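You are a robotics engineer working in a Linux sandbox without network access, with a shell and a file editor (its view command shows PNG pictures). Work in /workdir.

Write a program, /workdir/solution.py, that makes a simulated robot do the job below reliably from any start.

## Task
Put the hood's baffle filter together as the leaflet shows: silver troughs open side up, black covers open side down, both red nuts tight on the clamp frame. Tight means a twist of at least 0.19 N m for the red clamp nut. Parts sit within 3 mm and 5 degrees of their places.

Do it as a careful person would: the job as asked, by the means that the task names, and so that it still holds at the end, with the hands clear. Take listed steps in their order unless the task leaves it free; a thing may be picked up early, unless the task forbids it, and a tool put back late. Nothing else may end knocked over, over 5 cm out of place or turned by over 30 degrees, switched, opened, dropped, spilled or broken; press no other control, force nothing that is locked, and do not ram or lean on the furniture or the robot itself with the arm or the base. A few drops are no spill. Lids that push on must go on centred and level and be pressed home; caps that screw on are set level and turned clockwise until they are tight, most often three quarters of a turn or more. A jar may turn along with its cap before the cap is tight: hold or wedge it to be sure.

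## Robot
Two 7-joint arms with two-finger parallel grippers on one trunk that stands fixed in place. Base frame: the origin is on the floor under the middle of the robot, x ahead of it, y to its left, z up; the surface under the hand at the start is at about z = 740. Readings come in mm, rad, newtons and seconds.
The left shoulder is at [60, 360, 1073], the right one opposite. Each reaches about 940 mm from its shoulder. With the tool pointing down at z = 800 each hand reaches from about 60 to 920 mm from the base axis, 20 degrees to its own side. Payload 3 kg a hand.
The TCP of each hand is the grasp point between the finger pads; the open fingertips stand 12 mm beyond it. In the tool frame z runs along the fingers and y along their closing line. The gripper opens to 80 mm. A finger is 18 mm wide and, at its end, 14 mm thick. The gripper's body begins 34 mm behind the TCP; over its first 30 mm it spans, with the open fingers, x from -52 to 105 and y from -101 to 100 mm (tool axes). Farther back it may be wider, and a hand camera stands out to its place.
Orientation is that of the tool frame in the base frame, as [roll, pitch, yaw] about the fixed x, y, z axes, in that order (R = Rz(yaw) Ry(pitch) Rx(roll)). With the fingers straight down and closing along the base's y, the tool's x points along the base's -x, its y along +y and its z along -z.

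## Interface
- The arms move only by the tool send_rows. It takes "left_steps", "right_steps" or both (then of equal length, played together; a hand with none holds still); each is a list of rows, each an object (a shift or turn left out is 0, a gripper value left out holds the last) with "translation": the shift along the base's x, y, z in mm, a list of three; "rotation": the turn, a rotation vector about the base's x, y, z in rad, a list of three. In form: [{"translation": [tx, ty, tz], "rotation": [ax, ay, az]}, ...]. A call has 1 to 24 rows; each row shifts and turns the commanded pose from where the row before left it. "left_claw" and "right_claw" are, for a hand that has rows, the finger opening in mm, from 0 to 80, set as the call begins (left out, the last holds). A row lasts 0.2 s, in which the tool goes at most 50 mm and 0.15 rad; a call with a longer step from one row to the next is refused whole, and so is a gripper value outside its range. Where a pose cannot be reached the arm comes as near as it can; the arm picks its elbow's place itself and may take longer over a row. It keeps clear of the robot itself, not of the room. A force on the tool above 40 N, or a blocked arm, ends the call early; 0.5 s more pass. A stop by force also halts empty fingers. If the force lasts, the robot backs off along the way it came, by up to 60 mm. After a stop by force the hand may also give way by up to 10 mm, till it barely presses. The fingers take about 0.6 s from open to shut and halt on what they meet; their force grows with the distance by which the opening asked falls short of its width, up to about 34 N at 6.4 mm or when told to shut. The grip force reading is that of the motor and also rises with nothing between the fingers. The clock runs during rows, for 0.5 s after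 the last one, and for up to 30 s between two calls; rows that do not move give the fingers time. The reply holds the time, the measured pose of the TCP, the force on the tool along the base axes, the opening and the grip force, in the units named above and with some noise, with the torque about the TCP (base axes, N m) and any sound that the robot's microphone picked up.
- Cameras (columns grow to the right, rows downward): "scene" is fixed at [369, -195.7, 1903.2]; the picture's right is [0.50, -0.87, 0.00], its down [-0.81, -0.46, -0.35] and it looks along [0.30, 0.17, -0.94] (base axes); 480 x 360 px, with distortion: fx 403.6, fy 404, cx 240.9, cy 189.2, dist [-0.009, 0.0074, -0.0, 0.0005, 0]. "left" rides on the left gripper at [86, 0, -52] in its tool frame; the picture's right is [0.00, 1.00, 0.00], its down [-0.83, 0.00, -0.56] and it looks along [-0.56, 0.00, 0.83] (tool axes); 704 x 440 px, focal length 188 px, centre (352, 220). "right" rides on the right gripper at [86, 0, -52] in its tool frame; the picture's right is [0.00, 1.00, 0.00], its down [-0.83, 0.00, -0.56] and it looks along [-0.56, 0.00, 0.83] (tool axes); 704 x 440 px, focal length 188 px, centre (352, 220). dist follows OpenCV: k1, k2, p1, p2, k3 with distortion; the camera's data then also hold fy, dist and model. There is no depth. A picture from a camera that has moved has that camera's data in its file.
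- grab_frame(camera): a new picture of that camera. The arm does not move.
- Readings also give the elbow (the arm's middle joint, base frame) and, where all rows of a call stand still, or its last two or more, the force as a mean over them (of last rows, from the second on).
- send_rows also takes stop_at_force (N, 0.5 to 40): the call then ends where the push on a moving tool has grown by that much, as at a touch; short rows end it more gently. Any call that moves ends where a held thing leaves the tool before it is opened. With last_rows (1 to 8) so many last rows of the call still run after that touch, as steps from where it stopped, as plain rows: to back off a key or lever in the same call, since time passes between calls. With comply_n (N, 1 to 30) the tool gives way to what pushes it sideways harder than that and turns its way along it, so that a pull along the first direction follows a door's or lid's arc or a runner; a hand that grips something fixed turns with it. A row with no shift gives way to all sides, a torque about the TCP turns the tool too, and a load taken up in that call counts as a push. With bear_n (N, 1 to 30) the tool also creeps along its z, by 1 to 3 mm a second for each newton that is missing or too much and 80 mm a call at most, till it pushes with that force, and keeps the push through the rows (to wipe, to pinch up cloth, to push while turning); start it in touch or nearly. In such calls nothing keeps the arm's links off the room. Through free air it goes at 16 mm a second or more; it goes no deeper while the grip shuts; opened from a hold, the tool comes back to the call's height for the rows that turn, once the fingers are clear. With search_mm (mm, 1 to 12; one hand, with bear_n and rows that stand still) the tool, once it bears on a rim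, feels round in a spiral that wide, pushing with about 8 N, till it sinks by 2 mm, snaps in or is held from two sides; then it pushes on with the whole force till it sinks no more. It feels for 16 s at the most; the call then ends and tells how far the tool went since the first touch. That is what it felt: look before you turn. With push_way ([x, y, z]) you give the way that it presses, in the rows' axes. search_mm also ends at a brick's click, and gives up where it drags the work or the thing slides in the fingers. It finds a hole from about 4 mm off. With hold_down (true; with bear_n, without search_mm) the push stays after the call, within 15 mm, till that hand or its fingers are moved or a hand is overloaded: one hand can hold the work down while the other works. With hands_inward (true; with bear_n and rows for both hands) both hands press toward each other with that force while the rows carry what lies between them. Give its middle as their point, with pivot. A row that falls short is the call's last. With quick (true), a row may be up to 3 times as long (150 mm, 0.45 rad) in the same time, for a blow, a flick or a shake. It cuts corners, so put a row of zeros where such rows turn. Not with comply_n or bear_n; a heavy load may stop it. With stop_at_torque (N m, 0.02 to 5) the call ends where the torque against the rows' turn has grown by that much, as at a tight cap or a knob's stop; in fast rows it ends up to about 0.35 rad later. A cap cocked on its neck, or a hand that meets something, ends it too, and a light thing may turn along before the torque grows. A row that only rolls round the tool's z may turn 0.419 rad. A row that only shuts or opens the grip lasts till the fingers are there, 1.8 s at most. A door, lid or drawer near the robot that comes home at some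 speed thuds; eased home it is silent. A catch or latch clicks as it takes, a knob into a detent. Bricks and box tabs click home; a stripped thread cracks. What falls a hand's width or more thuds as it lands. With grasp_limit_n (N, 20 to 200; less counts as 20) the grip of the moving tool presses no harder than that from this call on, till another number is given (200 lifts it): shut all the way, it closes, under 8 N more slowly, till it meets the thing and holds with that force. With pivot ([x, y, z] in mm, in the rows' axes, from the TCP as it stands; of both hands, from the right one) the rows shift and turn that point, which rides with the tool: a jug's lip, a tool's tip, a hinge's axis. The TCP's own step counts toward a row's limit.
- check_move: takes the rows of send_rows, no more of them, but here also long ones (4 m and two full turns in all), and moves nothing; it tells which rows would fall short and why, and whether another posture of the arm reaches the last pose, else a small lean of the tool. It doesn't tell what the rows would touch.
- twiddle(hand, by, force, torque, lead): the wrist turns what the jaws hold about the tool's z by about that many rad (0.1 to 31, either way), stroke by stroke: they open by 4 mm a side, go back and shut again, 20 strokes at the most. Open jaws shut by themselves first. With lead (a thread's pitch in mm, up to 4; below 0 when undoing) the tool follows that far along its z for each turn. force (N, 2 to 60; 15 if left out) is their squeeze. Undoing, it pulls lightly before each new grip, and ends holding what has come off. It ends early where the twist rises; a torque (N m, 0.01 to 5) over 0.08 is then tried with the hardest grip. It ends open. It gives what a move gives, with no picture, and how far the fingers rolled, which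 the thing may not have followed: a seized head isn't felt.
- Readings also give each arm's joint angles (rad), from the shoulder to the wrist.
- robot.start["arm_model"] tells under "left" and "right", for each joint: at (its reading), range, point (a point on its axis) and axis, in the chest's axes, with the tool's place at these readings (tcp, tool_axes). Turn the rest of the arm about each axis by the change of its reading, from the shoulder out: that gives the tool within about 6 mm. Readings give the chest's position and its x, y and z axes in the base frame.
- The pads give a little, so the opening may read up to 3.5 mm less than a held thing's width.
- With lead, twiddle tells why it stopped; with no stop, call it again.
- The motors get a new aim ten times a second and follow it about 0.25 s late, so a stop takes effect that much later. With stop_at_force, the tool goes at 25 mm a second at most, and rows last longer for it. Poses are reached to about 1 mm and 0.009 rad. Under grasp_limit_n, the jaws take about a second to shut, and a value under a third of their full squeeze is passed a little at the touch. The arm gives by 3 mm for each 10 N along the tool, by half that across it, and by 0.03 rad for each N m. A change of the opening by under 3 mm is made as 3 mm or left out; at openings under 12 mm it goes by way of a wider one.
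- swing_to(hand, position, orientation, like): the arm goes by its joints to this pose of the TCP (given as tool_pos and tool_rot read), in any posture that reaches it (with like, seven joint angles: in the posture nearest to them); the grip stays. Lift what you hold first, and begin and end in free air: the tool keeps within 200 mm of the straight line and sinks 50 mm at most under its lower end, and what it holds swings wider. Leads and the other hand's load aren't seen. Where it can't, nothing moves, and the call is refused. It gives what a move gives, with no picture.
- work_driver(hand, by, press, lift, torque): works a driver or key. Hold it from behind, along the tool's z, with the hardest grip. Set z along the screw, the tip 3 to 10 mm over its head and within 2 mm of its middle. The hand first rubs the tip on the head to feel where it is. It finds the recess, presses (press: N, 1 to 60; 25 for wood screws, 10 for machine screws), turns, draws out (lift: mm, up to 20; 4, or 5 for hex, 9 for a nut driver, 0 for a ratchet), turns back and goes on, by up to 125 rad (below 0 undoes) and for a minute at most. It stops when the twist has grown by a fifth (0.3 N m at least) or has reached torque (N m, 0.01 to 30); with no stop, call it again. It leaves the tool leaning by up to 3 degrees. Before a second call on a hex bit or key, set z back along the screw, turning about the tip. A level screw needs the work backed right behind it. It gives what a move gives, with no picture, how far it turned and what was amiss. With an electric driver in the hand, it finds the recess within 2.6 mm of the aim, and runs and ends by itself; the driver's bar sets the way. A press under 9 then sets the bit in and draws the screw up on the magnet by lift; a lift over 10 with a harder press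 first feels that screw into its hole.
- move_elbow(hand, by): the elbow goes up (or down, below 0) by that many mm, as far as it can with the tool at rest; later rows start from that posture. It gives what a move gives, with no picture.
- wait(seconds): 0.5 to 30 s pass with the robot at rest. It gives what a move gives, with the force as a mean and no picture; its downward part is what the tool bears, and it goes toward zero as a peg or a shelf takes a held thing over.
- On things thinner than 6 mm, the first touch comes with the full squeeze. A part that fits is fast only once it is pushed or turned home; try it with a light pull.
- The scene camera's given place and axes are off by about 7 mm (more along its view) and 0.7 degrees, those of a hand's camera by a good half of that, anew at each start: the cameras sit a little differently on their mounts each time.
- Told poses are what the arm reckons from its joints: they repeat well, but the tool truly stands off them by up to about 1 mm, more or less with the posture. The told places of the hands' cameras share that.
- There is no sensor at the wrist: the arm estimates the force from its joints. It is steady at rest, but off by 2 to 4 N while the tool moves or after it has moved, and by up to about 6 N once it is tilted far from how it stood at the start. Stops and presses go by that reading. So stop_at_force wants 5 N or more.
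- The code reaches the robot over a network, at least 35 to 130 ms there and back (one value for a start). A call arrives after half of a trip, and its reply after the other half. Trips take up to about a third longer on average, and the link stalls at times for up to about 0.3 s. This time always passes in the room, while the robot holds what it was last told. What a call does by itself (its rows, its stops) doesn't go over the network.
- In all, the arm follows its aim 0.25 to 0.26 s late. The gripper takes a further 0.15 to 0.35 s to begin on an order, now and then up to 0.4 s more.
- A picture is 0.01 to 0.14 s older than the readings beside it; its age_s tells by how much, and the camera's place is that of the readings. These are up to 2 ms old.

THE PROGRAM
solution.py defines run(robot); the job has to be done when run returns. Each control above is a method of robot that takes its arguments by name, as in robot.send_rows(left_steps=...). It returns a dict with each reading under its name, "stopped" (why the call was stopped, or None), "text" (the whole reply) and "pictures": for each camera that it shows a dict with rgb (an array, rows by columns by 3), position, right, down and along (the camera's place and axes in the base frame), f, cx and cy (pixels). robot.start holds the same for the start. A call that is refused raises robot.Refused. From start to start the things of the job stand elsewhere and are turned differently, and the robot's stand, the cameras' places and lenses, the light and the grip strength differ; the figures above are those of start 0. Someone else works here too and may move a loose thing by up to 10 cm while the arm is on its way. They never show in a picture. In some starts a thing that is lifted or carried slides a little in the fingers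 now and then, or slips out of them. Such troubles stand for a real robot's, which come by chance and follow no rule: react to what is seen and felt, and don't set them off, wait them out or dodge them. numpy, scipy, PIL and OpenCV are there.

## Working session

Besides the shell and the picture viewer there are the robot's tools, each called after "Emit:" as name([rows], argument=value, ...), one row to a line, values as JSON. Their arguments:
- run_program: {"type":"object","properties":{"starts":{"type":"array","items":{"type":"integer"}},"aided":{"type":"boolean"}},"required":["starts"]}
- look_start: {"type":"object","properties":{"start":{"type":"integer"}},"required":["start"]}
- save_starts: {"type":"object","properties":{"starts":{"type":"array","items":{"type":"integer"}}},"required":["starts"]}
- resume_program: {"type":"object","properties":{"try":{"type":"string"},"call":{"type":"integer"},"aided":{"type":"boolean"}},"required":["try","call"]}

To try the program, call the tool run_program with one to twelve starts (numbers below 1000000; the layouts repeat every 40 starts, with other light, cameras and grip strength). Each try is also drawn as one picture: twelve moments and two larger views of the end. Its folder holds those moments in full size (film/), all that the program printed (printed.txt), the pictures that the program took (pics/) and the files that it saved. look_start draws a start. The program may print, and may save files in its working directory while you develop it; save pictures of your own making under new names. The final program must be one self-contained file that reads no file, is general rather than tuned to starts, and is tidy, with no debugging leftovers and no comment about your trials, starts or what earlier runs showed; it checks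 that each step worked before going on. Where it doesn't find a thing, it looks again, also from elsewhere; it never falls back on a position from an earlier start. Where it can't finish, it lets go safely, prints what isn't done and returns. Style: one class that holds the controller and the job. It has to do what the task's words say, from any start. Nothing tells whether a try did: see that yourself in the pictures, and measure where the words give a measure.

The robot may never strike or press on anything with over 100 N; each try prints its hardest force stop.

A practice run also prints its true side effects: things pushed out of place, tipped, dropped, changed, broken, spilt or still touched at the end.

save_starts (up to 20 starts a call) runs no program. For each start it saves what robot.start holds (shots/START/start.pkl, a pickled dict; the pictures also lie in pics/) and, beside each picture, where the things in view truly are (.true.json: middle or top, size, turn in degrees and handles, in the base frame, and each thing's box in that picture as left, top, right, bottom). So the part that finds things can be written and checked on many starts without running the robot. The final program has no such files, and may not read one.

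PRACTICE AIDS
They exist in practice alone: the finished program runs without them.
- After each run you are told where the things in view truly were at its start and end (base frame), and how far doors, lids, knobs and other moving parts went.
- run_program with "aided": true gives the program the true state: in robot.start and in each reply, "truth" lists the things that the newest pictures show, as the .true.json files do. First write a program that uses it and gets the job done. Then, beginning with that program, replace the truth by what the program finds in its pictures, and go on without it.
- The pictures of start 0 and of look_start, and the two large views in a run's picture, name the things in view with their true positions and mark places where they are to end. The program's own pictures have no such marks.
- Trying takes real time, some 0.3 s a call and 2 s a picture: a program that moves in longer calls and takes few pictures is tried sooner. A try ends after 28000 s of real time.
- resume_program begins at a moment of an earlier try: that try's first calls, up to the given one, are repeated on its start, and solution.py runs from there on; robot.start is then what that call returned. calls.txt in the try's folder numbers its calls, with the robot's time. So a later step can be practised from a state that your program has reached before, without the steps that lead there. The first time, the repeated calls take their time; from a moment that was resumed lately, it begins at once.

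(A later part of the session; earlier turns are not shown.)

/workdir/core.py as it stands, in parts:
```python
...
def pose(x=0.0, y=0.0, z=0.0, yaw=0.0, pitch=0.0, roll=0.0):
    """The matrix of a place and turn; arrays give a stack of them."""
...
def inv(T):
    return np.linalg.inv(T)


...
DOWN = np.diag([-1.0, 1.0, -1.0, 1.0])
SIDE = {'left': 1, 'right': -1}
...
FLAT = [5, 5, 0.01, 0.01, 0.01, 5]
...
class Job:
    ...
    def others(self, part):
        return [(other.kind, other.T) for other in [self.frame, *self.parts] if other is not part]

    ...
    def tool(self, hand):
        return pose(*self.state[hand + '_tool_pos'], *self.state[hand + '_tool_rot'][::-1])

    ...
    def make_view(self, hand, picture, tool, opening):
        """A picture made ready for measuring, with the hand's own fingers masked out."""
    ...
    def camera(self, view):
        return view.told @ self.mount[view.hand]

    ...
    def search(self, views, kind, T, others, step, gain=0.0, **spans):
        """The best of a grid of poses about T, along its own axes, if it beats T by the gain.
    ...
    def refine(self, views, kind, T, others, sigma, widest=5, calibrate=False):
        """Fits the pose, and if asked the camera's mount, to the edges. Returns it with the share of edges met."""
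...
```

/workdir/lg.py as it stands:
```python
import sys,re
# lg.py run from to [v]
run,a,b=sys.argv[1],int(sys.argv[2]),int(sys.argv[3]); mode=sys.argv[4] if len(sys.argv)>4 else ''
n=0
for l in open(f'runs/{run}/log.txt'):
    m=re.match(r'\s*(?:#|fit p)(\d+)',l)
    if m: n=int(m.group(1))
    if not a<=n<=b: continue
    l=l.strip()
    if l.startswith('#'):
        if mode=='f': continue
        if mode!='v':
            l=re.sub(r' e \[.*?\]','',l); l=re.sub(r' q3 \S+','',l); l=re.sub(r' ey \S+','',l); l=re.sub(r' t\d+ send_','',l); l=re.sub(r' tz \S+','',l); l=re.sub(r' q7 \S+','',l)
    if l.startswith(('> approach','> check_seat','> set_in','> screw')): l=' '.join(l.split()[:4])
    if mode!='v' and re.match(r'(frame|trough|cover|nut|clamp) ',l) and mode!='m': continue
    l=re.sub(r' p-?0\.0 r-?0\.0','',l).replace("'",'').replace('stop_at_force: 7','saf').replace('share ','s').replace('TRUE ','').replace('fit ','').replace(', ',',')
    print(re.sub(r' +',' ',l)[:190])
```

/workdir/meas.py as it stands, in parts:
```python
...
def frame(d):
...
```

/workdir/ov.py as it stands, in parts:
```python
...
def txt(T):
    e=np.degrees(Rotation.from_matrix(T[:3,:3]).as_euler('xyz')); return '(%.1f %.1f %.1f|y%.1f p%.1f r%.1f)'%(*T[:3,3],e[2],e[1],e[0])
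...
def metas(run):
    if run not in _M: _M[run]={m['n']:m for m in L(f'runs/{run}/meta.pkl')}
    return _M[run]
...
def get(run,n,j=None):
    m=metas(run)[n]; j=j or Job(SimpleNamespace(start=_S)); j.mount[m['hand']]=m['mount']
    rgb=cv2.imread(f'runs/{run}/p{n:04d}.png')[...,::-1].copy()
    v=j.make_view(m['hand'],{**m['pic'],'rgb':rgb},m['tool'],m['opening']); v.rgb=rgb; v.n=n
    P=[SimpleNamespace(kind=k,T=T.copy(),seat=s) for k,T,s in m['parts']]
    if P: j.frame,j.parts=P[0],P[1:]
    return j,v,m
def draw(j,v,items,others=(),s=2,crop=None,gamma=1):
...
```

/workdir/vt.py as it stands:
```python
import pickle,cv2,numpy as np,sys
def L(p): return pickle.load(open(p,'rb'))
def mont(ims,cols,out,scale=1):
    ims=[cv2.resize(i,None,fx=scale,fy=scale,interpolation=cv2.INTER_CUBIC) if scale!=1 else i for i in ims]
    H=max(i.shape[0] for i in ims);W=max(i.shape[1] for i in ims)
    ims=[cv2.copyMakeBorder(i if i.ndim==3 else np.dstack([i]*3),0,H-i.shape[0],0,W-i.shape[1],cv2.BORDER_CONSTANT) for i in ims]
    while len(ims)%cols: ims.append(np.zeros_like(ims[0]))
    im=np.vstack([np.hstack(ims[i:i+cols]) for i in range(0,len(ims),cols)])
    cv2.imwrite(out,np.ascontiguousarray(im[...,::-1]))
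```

View /workdir/v/a.png

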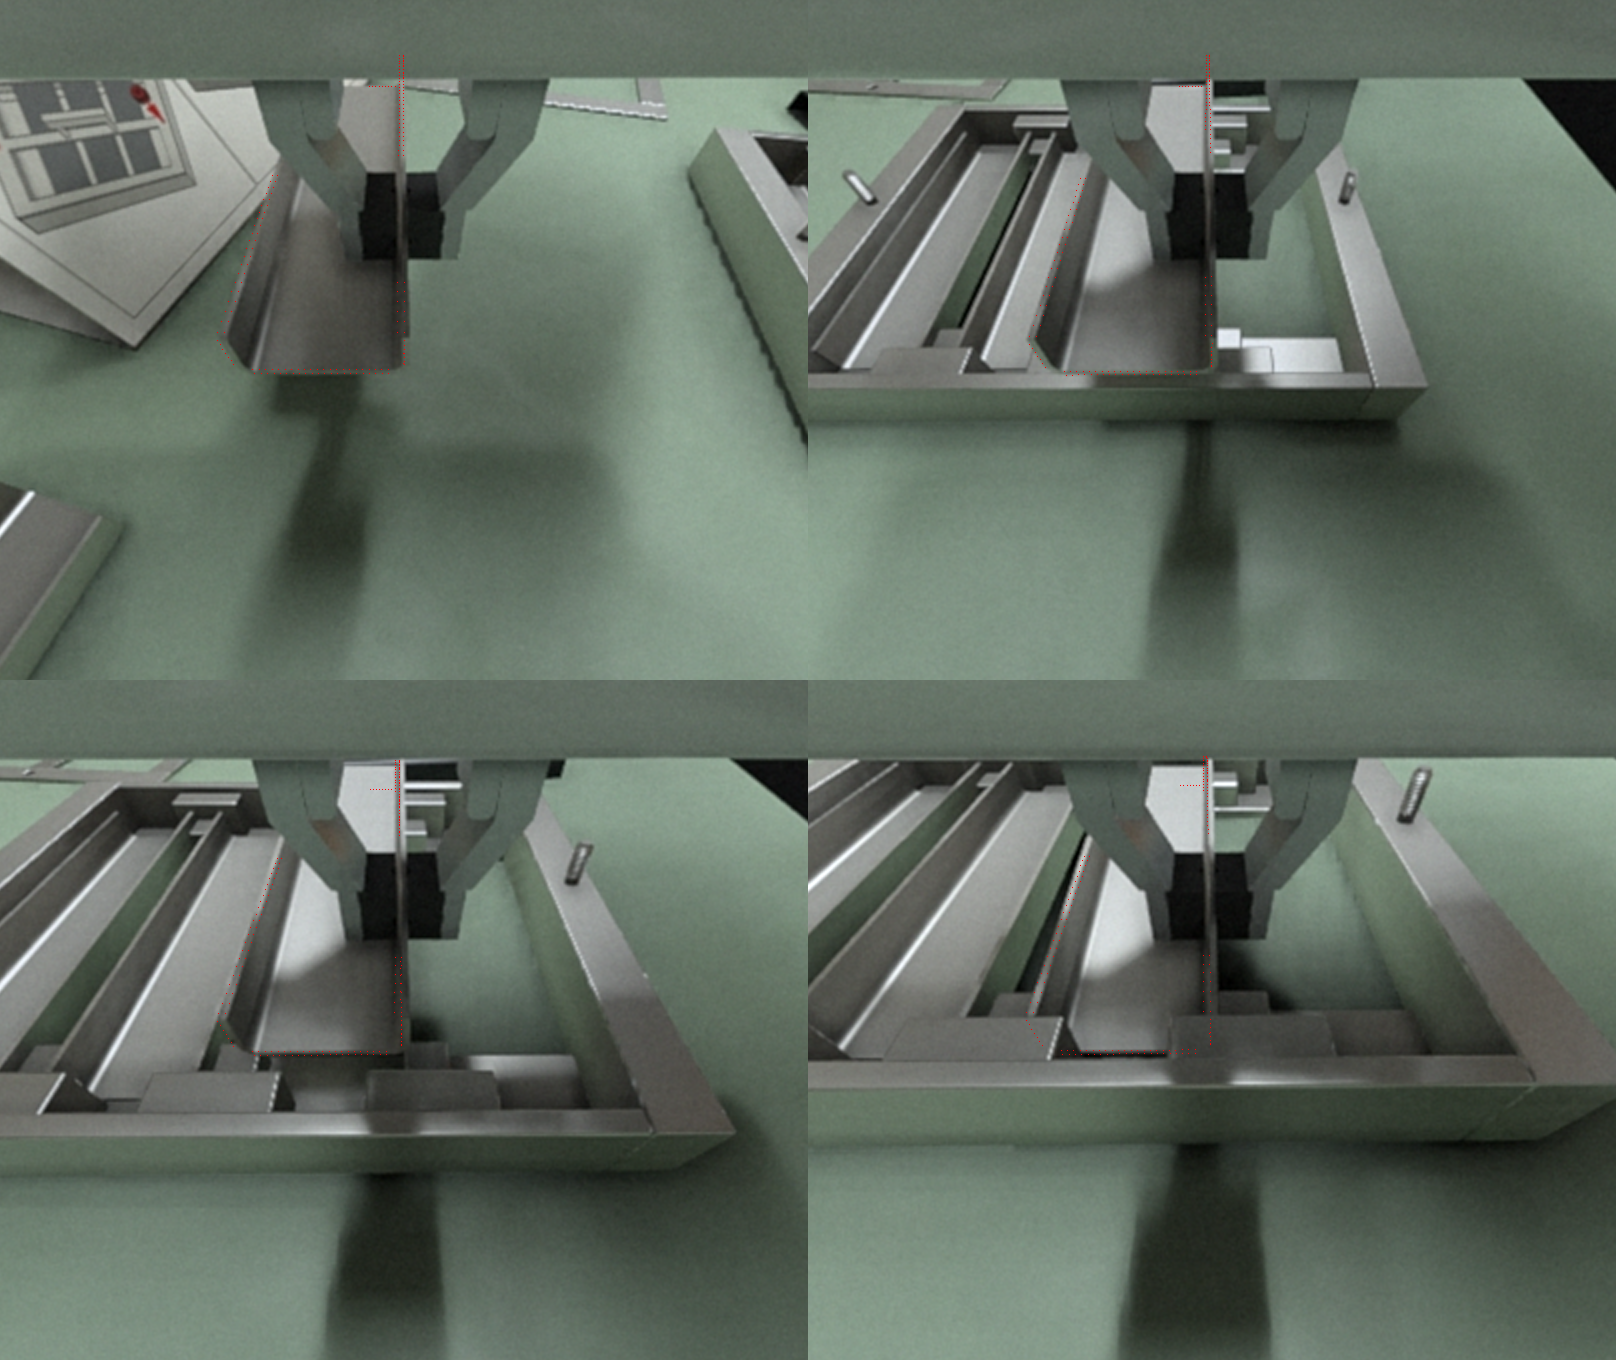

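```bash
cd /workdir && cat > t1.py <<'E'
from ov import *
import glob,os
for d in sorted(glob.glob('shots/*'),key=lambda d:int(os.path.basename(d)))[:14]:
    S=L(d+'/start.pkl'); j=Job(SimpleNamespace(start=S)); out=[]
    for h in SIDE:
        p=S['pictures'][h]; v=j.make_view(h,p,j.tool(h),80); C=inv(j.tool(h))@v.told
        out.append('%s f%.0f c%.0f,%.0f %s'%(txt(C),p['f'],p['cx'],p['cy'],[k for k in p if k not in('rgb','position','right','down','along','f','cx','cy','age_s')]))
    print(os.path.basename(d),*out)
for r in ('022_start2','022_start3','022_start26','022_start10','022_start0','022_start30'):
    M=metas(r); m=[M[n] for n in sorted(M)]
    print(r,[txt([x for x in m if x['hand']==h][-1]['mount']) for h in SIDE])
E
python t1.py; python lg.py 022_start2 1 45 f | cut -c1-150 | head -30
```

```text
0 (86.3 -0.3 -51.7|y90.0 p0.1 r-34.1) f188 c352,220 [] (85.9 0.1 -52.0|y90.0 p-0.0 r-34.1) f188 c352,220 []
1 (86.6 -0.3 -51.4|y89.9 p-0.1 r-34.2) f188 c352,220 [] (86.6 -0.2 -51.7|y89.9 p0.0 r-34.2) f188 c352,220 []
2 (86.5 0.5 -51.8|y90.0 p-0.1 r-34.2) f188 c352,220 [] (86.5 0.4 -51.5|y90.0 p-0.1 r-34.2) f188 c352,220 []
3 (86.2 0.7 -51.7|y90.0 p-0.0 r-34.3) f188 c352,220 [] (86.6 0.3 -51.7|y90.0 p0.0 r-34.2) f188 c352,220 []
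4 (86.7 -0.1 -51.4|y89.9 p-0.0 r-34.3) f188 c352,220 [] (86.8 -0.2 -51.3|y90.0 p-0.0 r-34.3) f188 c352,220 []
5 (86.1 0.1 -52.0|y90.1 p-0.1 r-34.3) f188 c352,220 [] (86.1 0.4 -51.7|y90.2 p-0.1 r-34.2) f188 c352,220 []
6 (86.2 -0.5 -51.5|y90.0 p0.1 r-34.2) f188 c352,220 [] (86.1 -0.4 -51.6|y90.0 p0.1 r-34.3) f188 c352,220 []
7 (86.6 0.1 -51.7|y89.9 p0.1 r-34.2) f188 c352,220 [] (87.1 -0.2 -51.4|y90.0 p0.1 r-34.3) f188 c352,220 []
8 (86.6 0.4 -51.7|y90.0 p-0.1 r-34.2) f188 c352,220 [] (86.8 0.3 -51.5|y90.0 p-0.1 r-34.2) f188 c352,220 []
9 (86.1 0.0 -51.5|y89.9 p0.0 r-34.4) f188 c352,220 [] (86.8 0.5 -51.5|y89.8 p0.0 r-34.3) f188 c352,220 []
10 (85.8 -0.4 -51.4|y90.0 p0.1 r-34.2) f188 c352,220 [] (85.9 -0.0 -51.5|y90.0 p0.0 r-34.2) f188 c352,220 []
11 (86.2 0.4 -51.7|y90.1 p0.1 r-34.3) f188 c352,220 [] (86.2 0.2 -51.7|y90.1 p0.1 r-34.2) f188 c352,220 []
12 (86.1 0.3 -51.6|y90.1 p-0.1 r-34.2) f188 c352,220 [] (86.5 0.3 -51.4|y89.9 p-0.1 r-34.2) f188 c352,220 []
13 (86.9 0.1 -51.6|y90.0 p-0.0 r-34.2) f188 c352,220 [] (86.9 -0.4 -51.6|y90.0 p-0.0 r-34.2) f188 c352,220 []
022_start2 ['(-0.1 3.9 -8.3|y-0.0 p-0.0 r0.4)', '(2.2 -0.3 0.2|y0.2 p0.3 r0.4)']
022_start3 ['(4.6 1.0 -0.1|y-0.0 p0.2 r-0.0)', '(-1.9 2.5 -3.9|y0.2 p0.2 r0.3)']
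022_start26 ['(-3.3 6.8 -1.3|y-0.0 p-0.2 r-0.0)', '(-2.5 2.2 -6.2|y0.1 p0.0 r0.3)']
022_start10 ['(3.4 2.4 3.5|y0.2 p0.5 r0.2)', '(-5.2 1.7 1.3|y0.2 p0.1 r0.2)']
022_start0 ['(0.2 4.9 2.9|y0.0 p0.0 r-0.1)', '(-4.3 -4.0 0.2|y0.1 p-0.2 r0.2)']
022_start30 ['(1.1 -0.9 -0.9|y0.3 p0.4 r0.2)', '(0.4 5.0 3.1|y-0.0 p-0.0 r0.0)']
mat [673,-512,259,1117] leaflet (1009.0 -2.0 740.0|y0.0)
p14 frame (549.0 75.1 731.7|y-173.8 p-0.2 r0.3) s0.85 d[ 0. -1.8 -8.3] yaw 0.2 tilt 0
p16 frame (552.2 76.5 731.4|y-173.7 p0.4 r0.4) s0.83 d[ 3. -0.3 -8.6] yaw 0.3 tilt 0
p18 frame (551.1 79.7 731.5|y-173.7 p0.3 r-0.3) s0.79 d[ 2. 2.6 -8.5] yaw 0.3 tilt 0
p18 frame (549.4 77.7 740.0|y-173.7) s0.81 d[0.4 0.7 0. ] yaw 0.3 tilt 0
p22 frame (548.1 73.8 741.0|y-174.2 p0.1 r0.7) s0.81 d[-0.9 -3. 1. ] yaw -0.2 tilt 0
p25 frame (552.5 75.8 740.5|y-174.2 p0.5 r-0.1) s0.80 d[ 3.3 -1.2 0.5] yaw -0.2 tilt 0
p28 frame (551.4 80.1 741.0|y-174.3 p0.2 r-0.3) s0.73 d[2.4 3. 1. ] yaw -0.3 tilt 0
p28 frame (548.9 77.4 740.0|y-174.2) s0.72 d[-0.1 0.4 0. ] yaw -0.2 tilt 0
> survey
mat [679,-509,250,1123] leaflet (1012.0 -5.0 740.0|y-1.0)
> pick left trough grip(10.0 19.2 16.5|y180.0) at(757.0 106.0 740.0|y96.0)
> approach left trough
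p42 trough (756.3 98.0 740.0|y95.5) s0.74 d[ 0.3 -0. -0. ] yaw 0.5 tilt 0
p44 trough (742.7 105.7 740.0|y96.0) s0.10 d[-100.3 -39.3 -0. ] yaw -10.0 tilt 0
> survey
```

```bash
cd /workdir && cat > t1.py <<'E'
from ov import *
ims=[]
j,v,m=get('022_start2',124)
T0=v.tool@m['held'][1]
T1,s1=j.refine([v],'trough',T0,[],[3,1,2,0.7,2,1]); T2,s2=j.refine([v],'trough',T0,[],[5,5,5,10,10,10])
for T,s in((T0,0),(T1,s1),(T2,s2)): print(txt(inv(v.tool@DOWN)@T),s)
for T in (T1,T2): ims.append(draw(j,v,[('trough',T)],s=4,crop=(320,190,470,380),gamma=.7))
cv2.imwrite('v/a.png',np.hstack(ims)[...,::-1])
# body edge
A=[]
for r in ('022_start2','022_start3','022_start26','022_start10','022_start0','022_start30'):
    M=metas(r)
    for h in SIDE:
        ns=[n for n in sorted(M) if M[n]['hand']==h][-8:]
        G=0
        for n in ns:
            j,v,m=get(r,n); G=G+np.minimum(abs(np.diff(v.light[330:,[200,250,454,504]],axis=0)),.1)
        row=330.5+G.sum(1).argmax(); j.mount[h]=M[ns[-1]]['mount']; C=inv(v.tool)@j.camera(v)
        d=C[:3,:3]@[0,(row-220)/188,1]; A.append((C[0,3],C[2,3],d[0],d[2],row))
A=np.array(A); N=np.c_[A[:,3],-A[:,2]]; N/=np.linalg.norm(N,axis=1)[:,None]; b=(N*A[:,:2]).sum(1); x=np.linalg.lstsq(N,b,rcond=None)[0]; print(x,(N@x-b).round(2),A[:,4])
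E
python t1.py
```

```text
(39.6 19.5 -17.0|y-179.9 p-0.1 r-0.1) 0
(40.7 20.3 -18.2|y-179.6 p0.6 r-0.0) 0.7301729876377452
(40.8 20.3 -18.2|y-179.6 p0.6 r0.0) 0.699469044267268
[ 16.57073608 -35.11447036] [-0.14 -0.11  0.3   0.28  0.4   0.09 -0.02 -0.27  0.31  0.57 -0.91 -0.5 ] [359.5 397.5 389.5 374.5 368.5 369.5 396.5 391.5 384.5 409.5 391.5 384.5]
```

View /workdir/v/a.png

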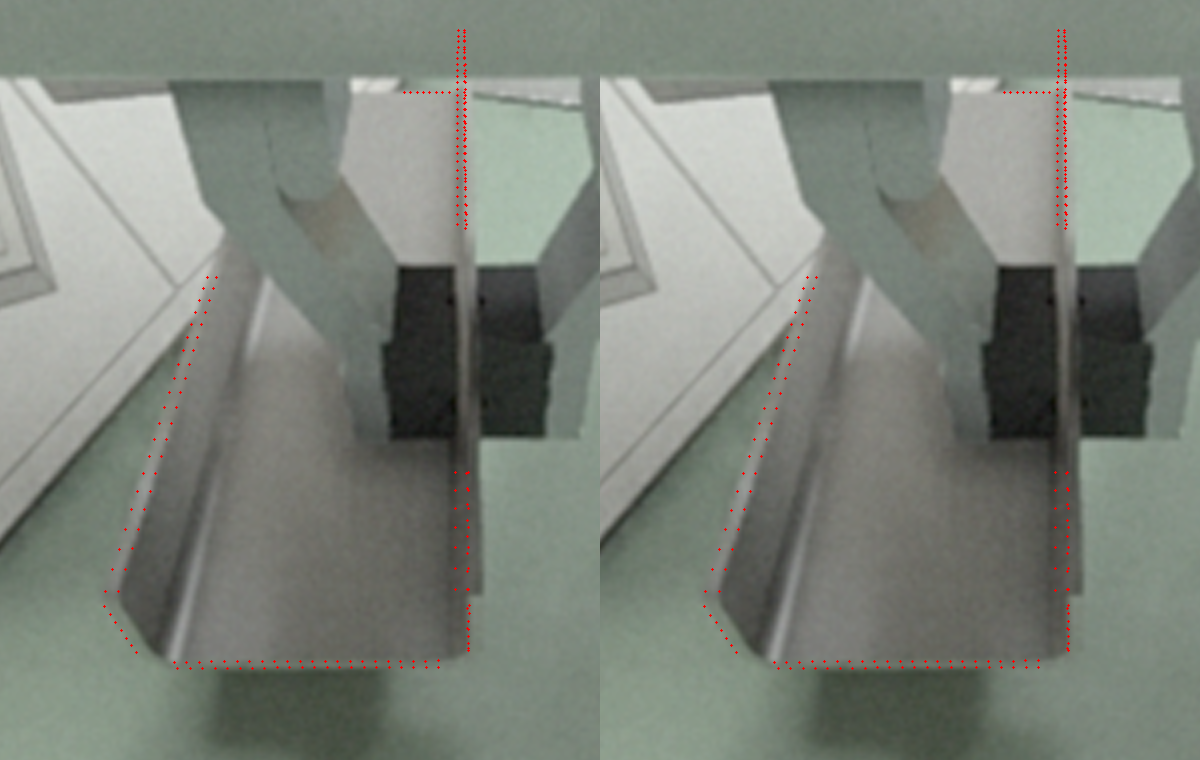

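```bash
cd /workdir && python lg.py 022_start3 158 192 | cut -c1-135 | grep -v '^#1[0-9]* l3' ; cat > t1.py <<'E'
from ov import *
ims=[]
for n in (201,203):
    j,v,m=get('022_start3',n); print(n)
    T=v.tool@m['held'][1]
    ims.append(draw(j,v,[('trough',T)],s=3,crop=(220,60,480,400),gamma=.8))
cv2.imwrite('v/a.png',np.hstack(ims)[...,::-1])
E
python t1.py
```

```text
#158 l10 (757.5 346.5 811.2|y17.7 p-16.3 r-0.1) o 2.3 F [0.0,1.1,0.2]
#159 l20 (757.7 346.5 811.1|y-80.9 p-15.6 r-0.4) o 2.3 F [1.4,-0.6,-0.7]
#160 l10 (625.0 214.8 808.3|y-80.9 p-15.6 r-0.4) o 2.3 F [0.4,0.9,-0.2]
p161 trough (612.1 171.3 784.9|y-81.0 p1.3 r-0.1) s0.74 d[-0.8 -0.8 -2.1] yaw -0.0 tilt 1
p161 frame (697.1 151.4 740.0|y-171.2) s0.79 d[0.1 0.4 0. ] yaw -0.2 tilt 0
#162 l4 (630.0 183.5 816.4|y-80.9 p-17.0 r-0.1) o 2.3 F [1.0,1.4,0.4]
#163 l4 (629.7 184.0 790.2|y-80.9 p-17.0 r-0.1) o 2.3 F [1.1,-0.1,1.7]
p166 trough (616.7 139.2 768.2|y-81.7 p-0.1 r-0.4) s0.76 d[-1.2 -0.8 -0.8] yaw 0.3 tilt 0
p166 frame (697.2 151.6 740.0|y-171.2) s0.66 d[0.2 0.6 0. ] yaw -0.2 tilt 0
p168 trough (617.5 139.4 768.7|y-81.0 p-0.3 r0.3) s0.78 d[-0.5 -0.5 -1.3] yaw -0.0 tilt 1
p168 frame (697.4 151.8 740.0|y-171.2) s0.71 d[0.4 0.8 0. ] yaw -0.2 tilt 0
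#169 l4 (630.6 182.9 781.5|y-80.9 p-16.7 r0.1) o 2.3 F [1.1,-2.4,3.7] {saf}
p170 trough (618.1 139.0 759.2|y-80.9 p-0.2 r0.2) s0.69 d[-0.9 0. -0.8] yaw 0.1 tilt 0
p170 frame (697.3 151.5 740.0|y-171.2) s0.66 d[0.3 0.5 0. ] yaw -0.2 tilt 0
p172 trough (616.5 143.0 750.6|y-81.0 p-0.2 r0.2) s0.75 d[-1.5 4. -1.4] yaw -0.0 tilt 0
p172 frame (697.0 151.8 740.0|y-171.3) s0.67 d[0. 0.8 0. ] yaw -0.3 tilt 0
#173 l6 (629.7 183.2 797.7|y-80.9 p-16.8 r0.1) o 2.3 F [0.8,0.1,0.0]
p174 trough (617.1 139.5 774.7|y-80.8 p0.4 r0.2) s0.72 d[-1. -0.6 -2.3] yaw 0.2 tilt 0
p174 frame (697.1 152.1 740.0|y-171.3) s0.76 d[0.1 1.1 0. ] yaw -0.3 tilt 0
#176 l4 (630.2 184.1 790.8|y-81.3 p-17.4 r-0.2) o 2.3 F [1.7,0.9,1.4]
p182 trough (617.4 139.3 768.8|y-81.2 p-0.4 r0.1) s0.81 d[-0.6 -0.6 -1.2] yaw -0.2 tilt 1
p182 frame (697.1 151.9 740.0|y-171.3) s0.79 d[0.1 0.9 0. ] yaw -0.3 tilt 0
#183 l4 (630.7 183.5 781.3|y-81.2 p-17.0 r-0.0) o 2.3 F [1.6,-2.1,2.2] {saf}
p184 trough (617.7 139.1 759.1|y-81.2 p-0.3 r0.1) s0.63 d[-1.3 -0.8 -0.9] yaw -0.2 tilt 0
p184 frame (696.7 151.7 740.0|y-171.3) s0.78 d[-0.3 0.7 0. ] yaw -0.3 tilt 0
p186 trough (616.0 145.3 750.1|y-81.2 p1.4 r-0.0) s0.66 d[-1.9 6.1 -1.9] yaw -0.2 tilt 0
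p186 frame (696.9 151.8 740.0|y-171.3) s0.63 d[-0.1 0.8 0. ] yaw -0.3 tilt 0
#187 l6 (629.9 183.8 798.1|y-81.2 p-17.1 r0.0) o 2.3 F [0.9,0.7,-0.8]
p188 trough (617.2 139.2 775.7|y-81.3 p-0.1 r-0.0) s0.78 d[-0.8 -0.8 -1.3] yaw -0.3 tilt 0
p188 frame (697.6 151.6 740.0|y-171.4) s0.70 d[0.6 0.6 0. ] yaw -0.4 tilt 0
#190 l4 (631.0 185.3 790.1|y-81.2 p-17.1 r0.0) o 2.3 F [0.1,0.2,1.3]
201
203
```

View /workdir/v/a.png

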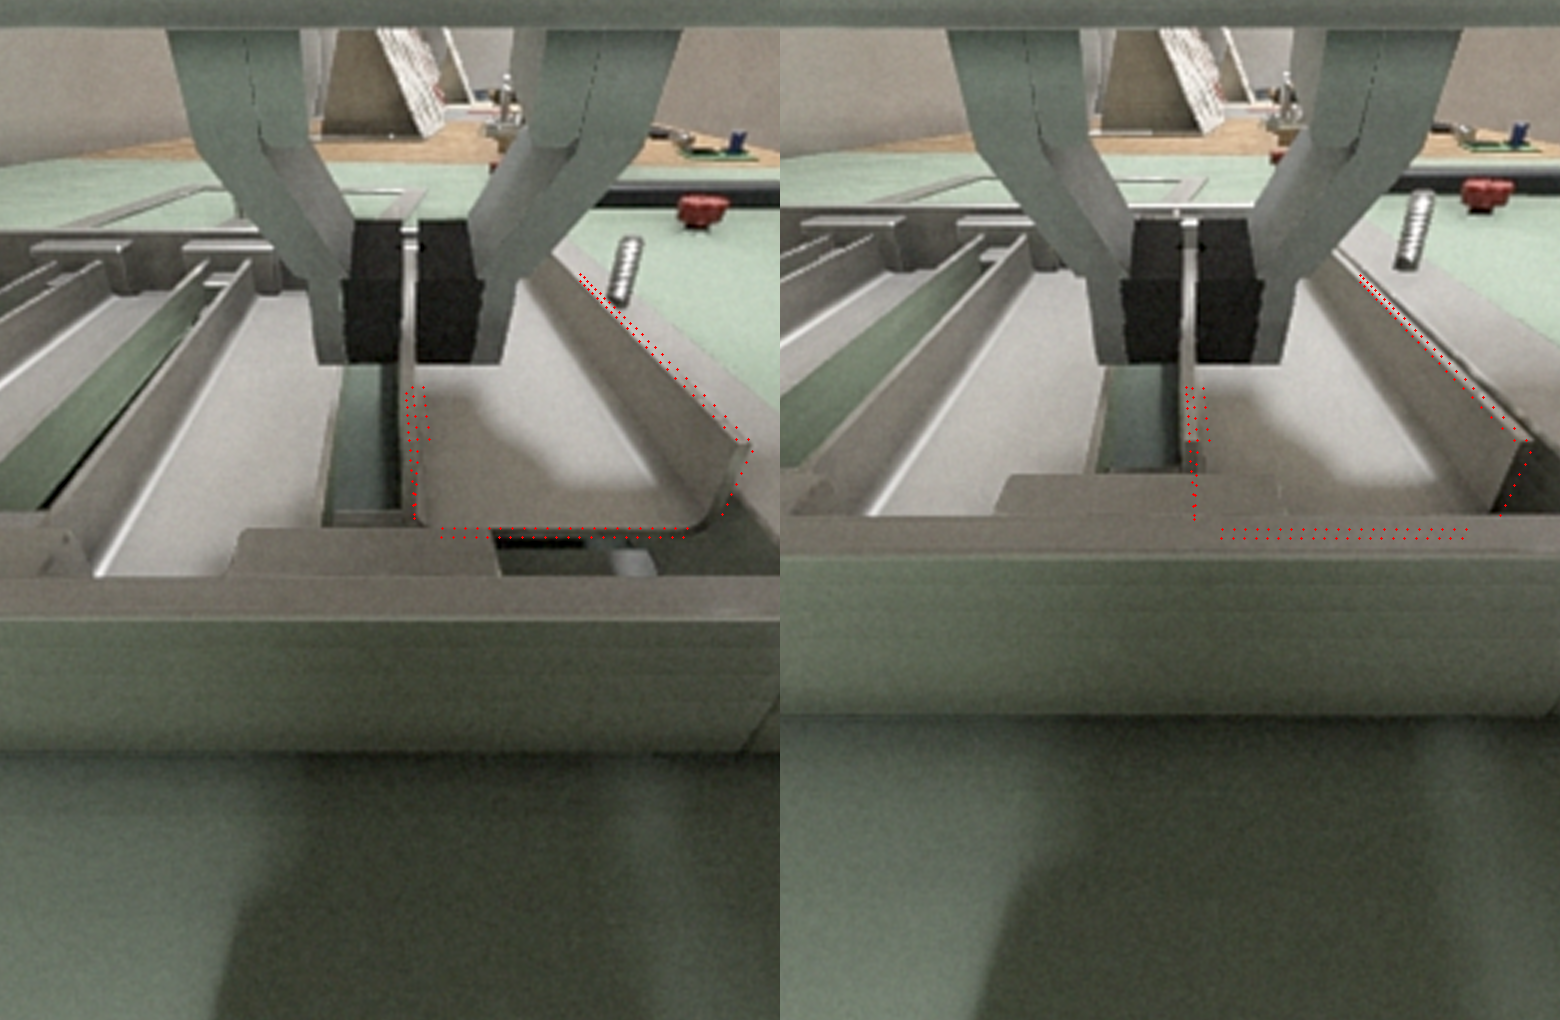

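```bash
cd /workdir && grep -h -A14 '> locate' runs/02[12]_start*/log.txt | grep -E 'fit p[0-9]+ (cover|trough|clamp)' | awk '{print $2,$3,$6,$7,$8,$9,$10,$11,$12,$13,$14,$15,$16,$17,$18}' | cut -c1-90 | grep cover | tail -22; python lg.py 022_start2 184 250 | cut -c1-150 | grep -v "^#2[0-9]* l3" | head -70
```

```text
p181 cover 740.0|y80.4 p-0.0 r0.0) share 0.97 TRUE d[-0.9 -0.4 -0. ] yaw -0.6 tilt
p183 cover 740.0|y78.8 p-0.0 r-0.0) share 0.25 TRUE d[ 33.8 -30.5 -0. ] yaw -0.2
p224 cover 750.6|y-87.9 p-0.3 r0.0) share 0.64 TRUE d[-0.4 1. -0.4] yaw 0.1 tilt 0
p227 cover 740.0|y172.8 p-0.0 r0.0) share 0.85 TRUE d[ 0.5 0.3 -0. ] yaw -0.2
p229 cover 740.0|y172.7 p-0.0 r0.0) share 0.78 TRUE d[ 0.6 0.8 -0. ] yaw -0.3
p248 cover 750.6|y-87.9 p-0.3 r0.0) share 0.57 TRUE d[-0.5 1.2 -0.4] yaw 0.1 tilt 0
p253 cover 740.0|y72.0 p0.0 r-0.0) share 0.94 TRUE d[-0.1 0.1 -0. ] yaw -0.0 tilt
p278 cover 750.9|y-87.9 p-0.3 r0.0) share 0.58 TRUE d[-0.3 1.2 -0.1] yaw 0.1 tilt 0
p256 cover 740.0|y12.4 p0.0 r0.0) share 0.90 TRUE d[-1.3 1.6 -0. ] yaw 0.4 tilt
p258 cover 740.0|y12.3 p0.0 r0.0) share 0.89 TRUE d[-1. 1.8 -0. ] yaw 0.3 tilt
p282 cover 749.8|y-81.6 p-0.3 r0.0) share 0.68 TRUE d[-0.6 1.5 -1.2] yaw -0.6 tilt 0
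p285 cover 740.0|y174.8 p-0.0 r-0.0) share 0.92 TRUE d[-0.1 1.5 -0. ] yaw -0.2 tilt
p287 cover 740.0|y174.8 p-0.0 r-0.0) share 0.78 TRUE d[-0.2 2. -0. ] yaw -0.2 tilt
p310 cover 750.2|y-82.1 p-0.4 r-0.0) share 0.64 TRUE d[ 0.1 1.7 -0.8] yaw -0.1 tilt
p313 cover 740.0|y5.6 p0.0 r0.0) share 0.89 TRUE d[-0. 1.1 -0. ] yaw -0.4 tilt
p315 cover 740.0|y5.6 p0.0 r0.0) share 0.70 TRUE d[ 0.3 1.9 -0. ] yaw -0.4
p343 cover 750.4|y-81.8 p-0.2 r0.0) share 0.48 TRUE d[ 0.6 2.2 -0.6] yaw 0.2 tilt
#184 l4 (502.4 83.2 762.8|y-84.3 p-8.5 r0.1) o 2.4 F [-2.2,-1.1,-1.0] {saf}
p185 trough (522.1 75.0 746.7|y96.3 p0.2 r-0.2) s0.59 d[1.1 0. 0.7] yaw 0.3 tilt 0
p185 frame (548.5 78.3 740.0|y-173.6) s0.51 d[0.5 0.3 0. ] yaw 0.4 tilt 0
#186 l1 (502.5 83.1 762.9|y-84.3 p-8.5 r0.1) o 12.2 F [-2.1,-1.0,-0.3] {left_claw: 12}
> locate left
#187 l9 (502.1 83.7 859.8|y-84.3 p-8.5 r0.1) o 12.2 F [-0.9,-0.6,-0.6]
#188 l4 (522.7 77.2 859.9|y-77.4 p-0.2 r-0.3) o 79.8 F [-0.2,-0.8,-0.8] {left_claw: 80}
#190 t294 swing l0 (523.0 77.2 859.9|y-77.3 p-0.2 r-0.4) o 79.8 F [0.4,-0.5,-0.8]
#191 l14 (521.5 74.5 859.8|y14.0 p0.2 r0.0) o 79.8 F [-0.6,-0.2,0.1] {left_claw: 80}
p192 frame (548.7 78.5 740.0|y-173.6) s0.78 d[0.7 0.5 0. ] yaw 0.4 tilt 0
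p192 trough (521.6 75.5 744.6|y-83.7 p-0.3 r0.0) s0.68 d[0.6 0.5 0.6] yaw 0.3 tilt 0
> drag left trough grip(-0.0 -3.1 16.2|y90.0 p25.0 r0.0) at(901.0 343.0 740.0|y87.0) goal(856.0 343.0 740.0|y87.0)
> approach left trough
#193 l24 (847.9 303.2 857.6|y-154.2 p21.5 r-0.0) o 0.0 F [-0.1,-1.0,3.0] {left_claw: 0}
#194 l6 (903.7 342.0 857.6|y176.9 p25.1 r0.0) o 0.0 F [-0.7,-1.5,1.6] {left_claw: 0}
p195 trough (898.7 343.4 740.0|y90.4) s0.50 d[-0.3 -0.6 0. ] yaw 0.4 tilt 0
#196 l4 (901.9 342.8 793.5|y-179.5 p24.9 r0.1) o 0.0 F [0.2,-1.2,0.3]
p197 trough (898.8 344.4 740.0|y90.4) s0.75 d[-0.2 0.4 0. ] yaw 0.4 tilt 0
#198 l4 (902.0 344.6 775.7|y-179.5 p24.8 r0.1) o 0.0 F [-0.1,-0.5,0.1]
#199 l5 (901.4 344.6 758.3|y-179.5 p24.8 r0.1) o 0.0 F [-0.2,0.0,1.7] {saf}
>> stopped in row 5 (left hand): the force on the tool changed by as much as was asked; the commanded pose now lies on the rows line,as far along as t
#201 l7 (857.8 344.5 758.4|y-179.4 p25.2 r0.1) o 0.0 F [2.0,1.0,4.2] {bear_n: 6}
#202 l9 (856.7 345.1 856.8|y-179.5 p24.8 r0.1) o 0.0 F [0.5,0.3,-0.2]
> pick left trough grip(-10.0 19.2 19.5|y0.0) at(853.8 344.4 740.0|y90.4)
> approach left trough
#203 l24 (846.4 340.0 856.3|y-70.6 p14.6 r-0.0) o 17.8 F [0.0,-0.9,2.5] {left_claw: 18}
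>> left hand out of reach,approached as far as the arm can: row 16 (row 16: the arm is stretched; short by 1.0 mm and 0.122 rad)
p204 trough (857.4 344.8 740.0|y89.8) s0.83 d[0.4 0.8 0. ] yaw -0.2 tilt 0
#205 l24 (844.5 339.5 855.5|y-67.1 p14.3 r0.3) o 17.8 F [1.1,-0.4,1.7]
>> left hand out of reach,approached as far as the arm can: row 1 (row 1: the arm is stretched; short by 3.0 mm and 0.07 rad)
p206 trough (857.8 344.7 740.0|y90.0) s0.88 d[0.8 0.7 0. ] yaw 0.0 tilt 0
#207 l24 (842.7 340.3 853.9|y-63.8 p13.8 r0.1) o 17.8 F [0.8,-0.8,1.3]
>> left hand out of reach,approached as far as the arm can: row 2 (row 2: the arm is stretched; short by 2.0 mm and 0.052 rad)
#208 l24 (840.9 339.6 852.1|y-60.7 p13.7 r0.2) o 17.8 F [0.3,-0.5,1.3]
>> left hand out of reach,approached as far as the arm can: row 2 (row 2: the arm is stretched; short by 2.0 mm and 0.052 rad)
#209 l24 (838.9 340.2 850.9|y-57.5 p13.2 r0.1) o 17.8 F [0.2,-0.6,1.8]
>> left hand out of reach,approached as far as the arm can: row 2 (row 2: the arm is stretched; short by 2.0 mm and 0.052 rad)
#210 l24 (837.6 339.6 848.4|y-51.2 p12.5 r0.5) o 17.8 F [-0.3,-1.1,1.8]
>> left hand out of reach,approached as far as the arm can: row 3 (row 3: the arm is stretched; short by 2.0 mm and 0.052 rad)
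#211 l24 (834.4 339.7 844.7|y-44.9 p12.1 r0.3) o 17.8 F [-0.3,-2.0,1.4]
>> left hand out of reach,approached as far as the arm can: row 3 (row 3: the arm is stretched; short by 3.0 mm and 0.052 rad)
#212 l24 (833.1 339.2 837.9|y-29.3 p10.2 r0.4) o 17.8 F [0.1,-0.6,1.1]
>> left hand out of reach,approached as far as the arm can: row 6 (row 6: the arm is stretched; short by 3.0 mm and 0.052 rad)
#213 l24 (835.6 336.8 801.3|y46.0 p3.9 r0.2) o 17.8 F [-0.5,-1.9,0.9]
#214 l16 (836.9 335.4 780.0|y89.7 p0.1 r-0.1) o 17.8 F [-0.8,-0.4,1.0]
#215 l6 (836.9 335.3 759.7|y89.7 p0.1 r-0.1) o 17.8 F [-1.1,-0.7,-0.3] {saf}
#216 l1 (836.9 335.2 759.8|y89.7 p0.1 r-0.1) o 2.4 F [-1.3,-0.6,-0.1] {left_claw: 0}
#217 l6 (836.8 335.2 811.8|y89.7 p0.1 r-0.1) o 2.4 F [-1.5,-0.3,-1.0]
p218 trough (856.9 345.7 789.6|y90.1 p0.5 r-0.0) s0.84 d[ 1.9 1.7 -2.4] yaw 0.1 tilt 0
> set_in left trough
#219 l24 (563.1 162.2 816.9|y-44.1 p0.0 r-0.1) o 2.4 F [1.3,-0.1,0.2]
#220 l9 (482.3 111.4 818.0|y-83.7 p-0.5 r-0.1) o 2.4 F [-0.5,-0.3,1.5]
p221 trough (463.9 99.3 795.7|y-83.4 p0.0 r-0.1) s0.88 d[-1. -0.7 -3.3] yaw 0.6 tilt 1
p221 frame (549.9 78.5 740.0|y-173.6) s0.60 d[1.9 0.5 0. ] yaw 0.4 tilt 0
#222 l4 (486.3 80.4 818.7|y-83.7 p-0.5 r-0.1) o 2.4 F [-1.0,0.6,0.2]
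#223 l4 (486.5 80.7 792.3|y-83.8 p-0.5 r-0.1) o 2.4 F [-0.6,-0.6,0.2]
p228 trough (469.2 69.2 768.7|y-83.4 p-0.2 r0.1) s0.80 d[-0.8 -0.8 -2.3] yaw 0.6 tilt 1
p228 frame (550.3 78.4 740.0|y-173.7) s0.58 d[2.3 0.4 0. ] yaw 0.3 tilt 0
p236 trough (469.6 69.6 767.9|y-83.4 p-0.0 r0.3) s0.81 d[-1.4 -1.4 -2.1] yaw 0.6 tilt 1
p236 frame (550.3 78.4 740.0|y-173.8) s0.52 d[2.3 0.4 0. ] yaw 0.2 tilt 0
p240 trough (470.1 69.7 768.1|y-83.8 p-0.1 r-0.1) s0.82 d[-0.9 -1.3 -2.9] yaw 0.2 tilt 0
p240 frame (550.5 78.2 740.0|y-173.7) s0.58 d[2.5 0.2 0. ] yaw 0.3 tilt 0
p242 trough (469.8 69.5 755.6|y-83.8 p1.9 r-0.1) s0.71 d[-1.1 -0.7 -4.4] yaw 0.2 tilt 0
p242 frame (550.5 78.2 740.0|y-173.7) s0.57 d[2.5 0.2 0. ] yaw 0.3 tilt 0
#243 l5 (488.7 81.6 800.9|y-84.2 p-0.4 r-0.1) o 2.4 F [-0.9,-0.9,-1.0]
p244 trough (469.8 70.0 776.4|y-83.8 p1.8 r-0.1) s0.69 d[-1.2 -1.3 -4.6] yaw 0.2 tilt 0
p244 frame (549.9 78.1 740.0|y-173.6) s0.58 d[1.9 0.1 0. ] yaw 0.4 tilt 0
#246 l4 (486.5 80.4 794.4|y-84.2 p-2.1 r0.2) o 2.4 F [0.2,-1.3,-0.7]
p249 trough (469.4 69.3 769.6|y-83.6 p-0.7 r-0.1) s0.72 d[-1.6 -0.6 -3.4] yaw 0.4 tilt 2
p249 frame (550.0 78.0 740.0|y-173.5) s0.60 d[ 2. -0. 0.] yaw 0.5 tilt 0
```

```bash
cd /workdir && cat > t1.py <<'E'
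from ov import *
j,v,m=get('022_start2',240)
T=v.tool@m['held'][1]
oth=j.others(j.frame)
im=draw(j,v,[('frame',j.frame.T)],oth,s=3,crop=(150,100,704,370),gamma=.7)
cv2.imwrite('v/a.png',im[...,::-1]); print(txt(j.frame.T))
E
python t1.py
```

```text
(550.3 78.4 740.0|y-173.8 p0.0 r0.0)
```

View /workdir/v/a.png

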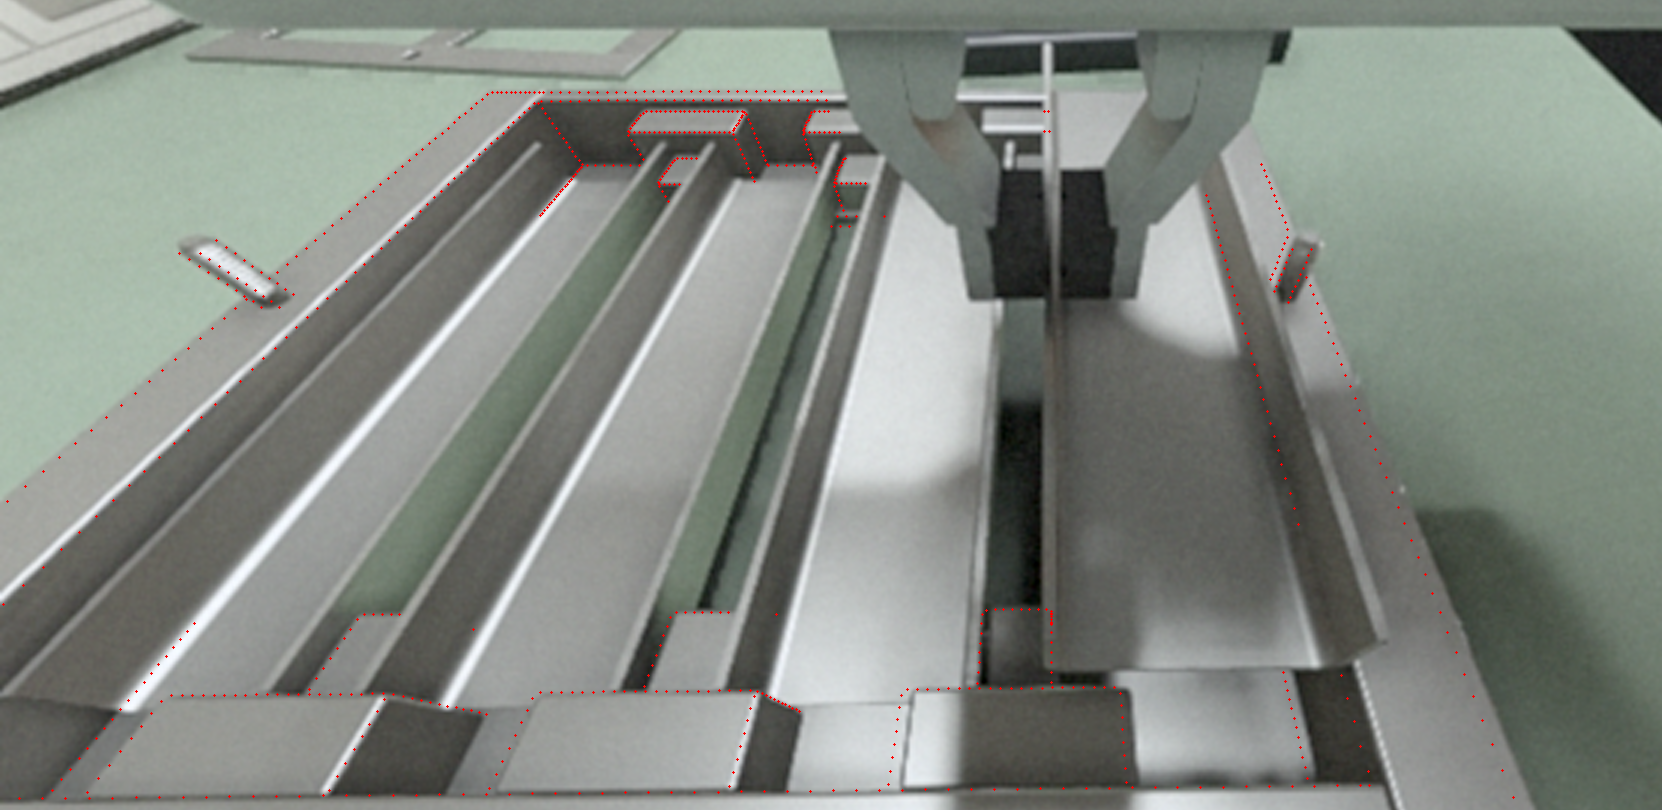

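```bash
cd /workdir && cat > t1.py <<'E'
from ov import *
for run in ('022_start2','022_start3','022_start26'):
  M=metas(run); out=[]
  for n in sorted(M):
    m=M[n]
    if not m['held'] or m['held'][0] not in('trough','cover'): continue
    j,v,m=get(run,n)
    if np.linalg.norm(v.tool[:2,3]-j.frame.T[:2,3])>110: continue
    oth=j.others(j.frame)
    T0=j.search([v],'frame',j.frame.T,oth,.7,x=3,y=3,z=3)
    T,s=j.refine([v],'frame',T0,oth,[5,5,5,5,5,5]); T1,s1=j.refine([v],'frame',j.frame.T,oth,FLAT)
    t=[t for t in m['truth'] if t['name']=='filter frame'][0]['centre']
    out.append('%d h%.0f free %s s%.2f | flat %s s%.2f'%(n,v.tool[2,3],txt(pose(-t[0],-t[1],-740)@T),s,(T1[:2,3]-t[:2]).round(1),s1))
  print(run); print('\n'.join(out[::4]))
E
python t1.py
```

```text
022_start2
69 h810 free (0.8 -0.3 0.1|y-173.8 p-0.1 r-0.2) s0.81 | flat [ 0.7 -0.4] s0.78
79 h763 free (0.8 -0.2 0.9|y-173.8 p-0.0 r-0.3) s0.62 | flat [ 0.2 -0.8] s0.45
106 h774 free (0.8 0.1 1.0|y-173.8 p0.0 r-0.2) s0.82 | flat [ 1.  -0.2] s0.45
133 h778 free (0.9 1.1 0.6|y-173.7 p0.2 r-0.3) s0.70 | flat [1.4 0.7] s0.47
145 h779 free (1.1 0.9 0.9|y-173.7 p0.1 r-0.1) s0.69 | flat [1.1 0.5] s0.47
183 h774 free (1.0 0.5 1.3|y-173.6 p0.0 r-0.2) s0.77 | flat [0.4 0.3] s0.45
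236 h790 free (0.9 0.6 0.8|y-173.6 p0.1 r-0.1) s0.80 | flat [2.3 0.4] s0.53
249 h793 free (1.0 0.7 0.6|y-173.6 p0.1 r-0.1) s0.81 | flat [ 2.2 -0. ] s0.61
264 h781 free (0.9 0.6 0.7|y-173.6 p0.2 r-0.2) s0.78 | flat [ 2.5 -0. ] s0.60
274 h780 free (1.0 0.8 0.9|y-173.6 p0.1 r-0.2) s0.78 | flat [1.9 0.1] s0.54
022_start3
73 h810 free (-0.5 1.0 0.0|y-171.2 p-0.2 r-0.1) s0.85 | flat [2.  1.2] s0.49
99 h808 free (-0.2 0.7 0.3|y-171.2 p-0.1 r-0.1) s0.79 | flat [-0.3  0.6] s0.73
127 h811 free (0.1 0.8 0.1|y-171.2 p0.1 r-0.2) s0.79 | flat [0.2 0.7] s0.77
139 h763 free (0.2 0.7 0.6|y-171.1 p-0.1 r-0.1) s0.79 | flat [0.  0.6] s0.65
170 h782 free (-0.0 0.9 0.5|y-171.2 p-0.0 r-0.2) s0.76 | flat [0.1 0.4] s0.64
184 h781 free (-0.4 1.0 0.1|y-171.3 p0.0 r-0.1) s0.81 | flat [-0.3  0.7] s0.78
199 h790 free (-0.1 1.4 0.3|y-171.3 p0.0 r-0.2) s0.83 | flat [0.1 1. ] s0.76
238 h809 free (0.9 1.5 0.1|y-171.3 p0.1 r-0.2) s0.78 | flat [1.1 1.2] s0.71
267 h811 free (-0.3 1.1 0.3|y-171.6 p-0.1 r-0.1) s0.80 | flat [-0.5  1. ] s0.71
301 h782 free (0.1 0.6 0.5|y-171.7 p0.1 r-0.2) s0.82 | flat [-0.2  1.1] s0.59
330 h788 free (-0.3 1.5 0.2|y-171.6 p-0.0 r-0.1) s0.91 | flat [-0.4  1.4] s0.86
022_start26
49 h810 free (-1.8 -0.3 -0.7|y-177.7 p0.2 r0.2) s0.62 | flat [-0.3  0.2] s0.77
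80 h808 free (-0.8 -0.1 0.6|y-178.0 p0.1 r-0.2) s0.76 | flat [-1.  -0.3] s0.63
109 h814 free (-0.9 -0.1 0.6|y-178.0 p0.4 r-0.2) s0.73 | flat [-0.6 -0.3] s0.46
122 h779 free (-0.6 -0.1 0.9|y-178.0 p0.3 r-0.2) s0.82 | flat [-0.9 -0.2] s0.54
137 h788 free (-0.5 -0.3 0.9|y-178.0 p0.2 r-0.1) s0.84 | flat [-0.8 -0.3] s0.58
165 h788 free (-0.6 -0.2 0.8|y-178.0 p0.3 r-0.2) s0.69 | flat [ 0.6 -0.5] s0.44
208 h809 free (-5.6 1.4 -1.6|y-175.3 p0.3 r0.8) s0.31 | flat [-2.8 -0.2] s0.22
236 h812 free (-0.7 -0.2 0.6|y-178.0 p0.3 r-0.3) s0.77 | flat [ 0.2 -0.3] s0.37
269 h788 free (-0.4 -0.0 0.6|y-178.0 p0.2 r-0.2) s0.84 | flat [-0.7 -0.1] s0.61
```

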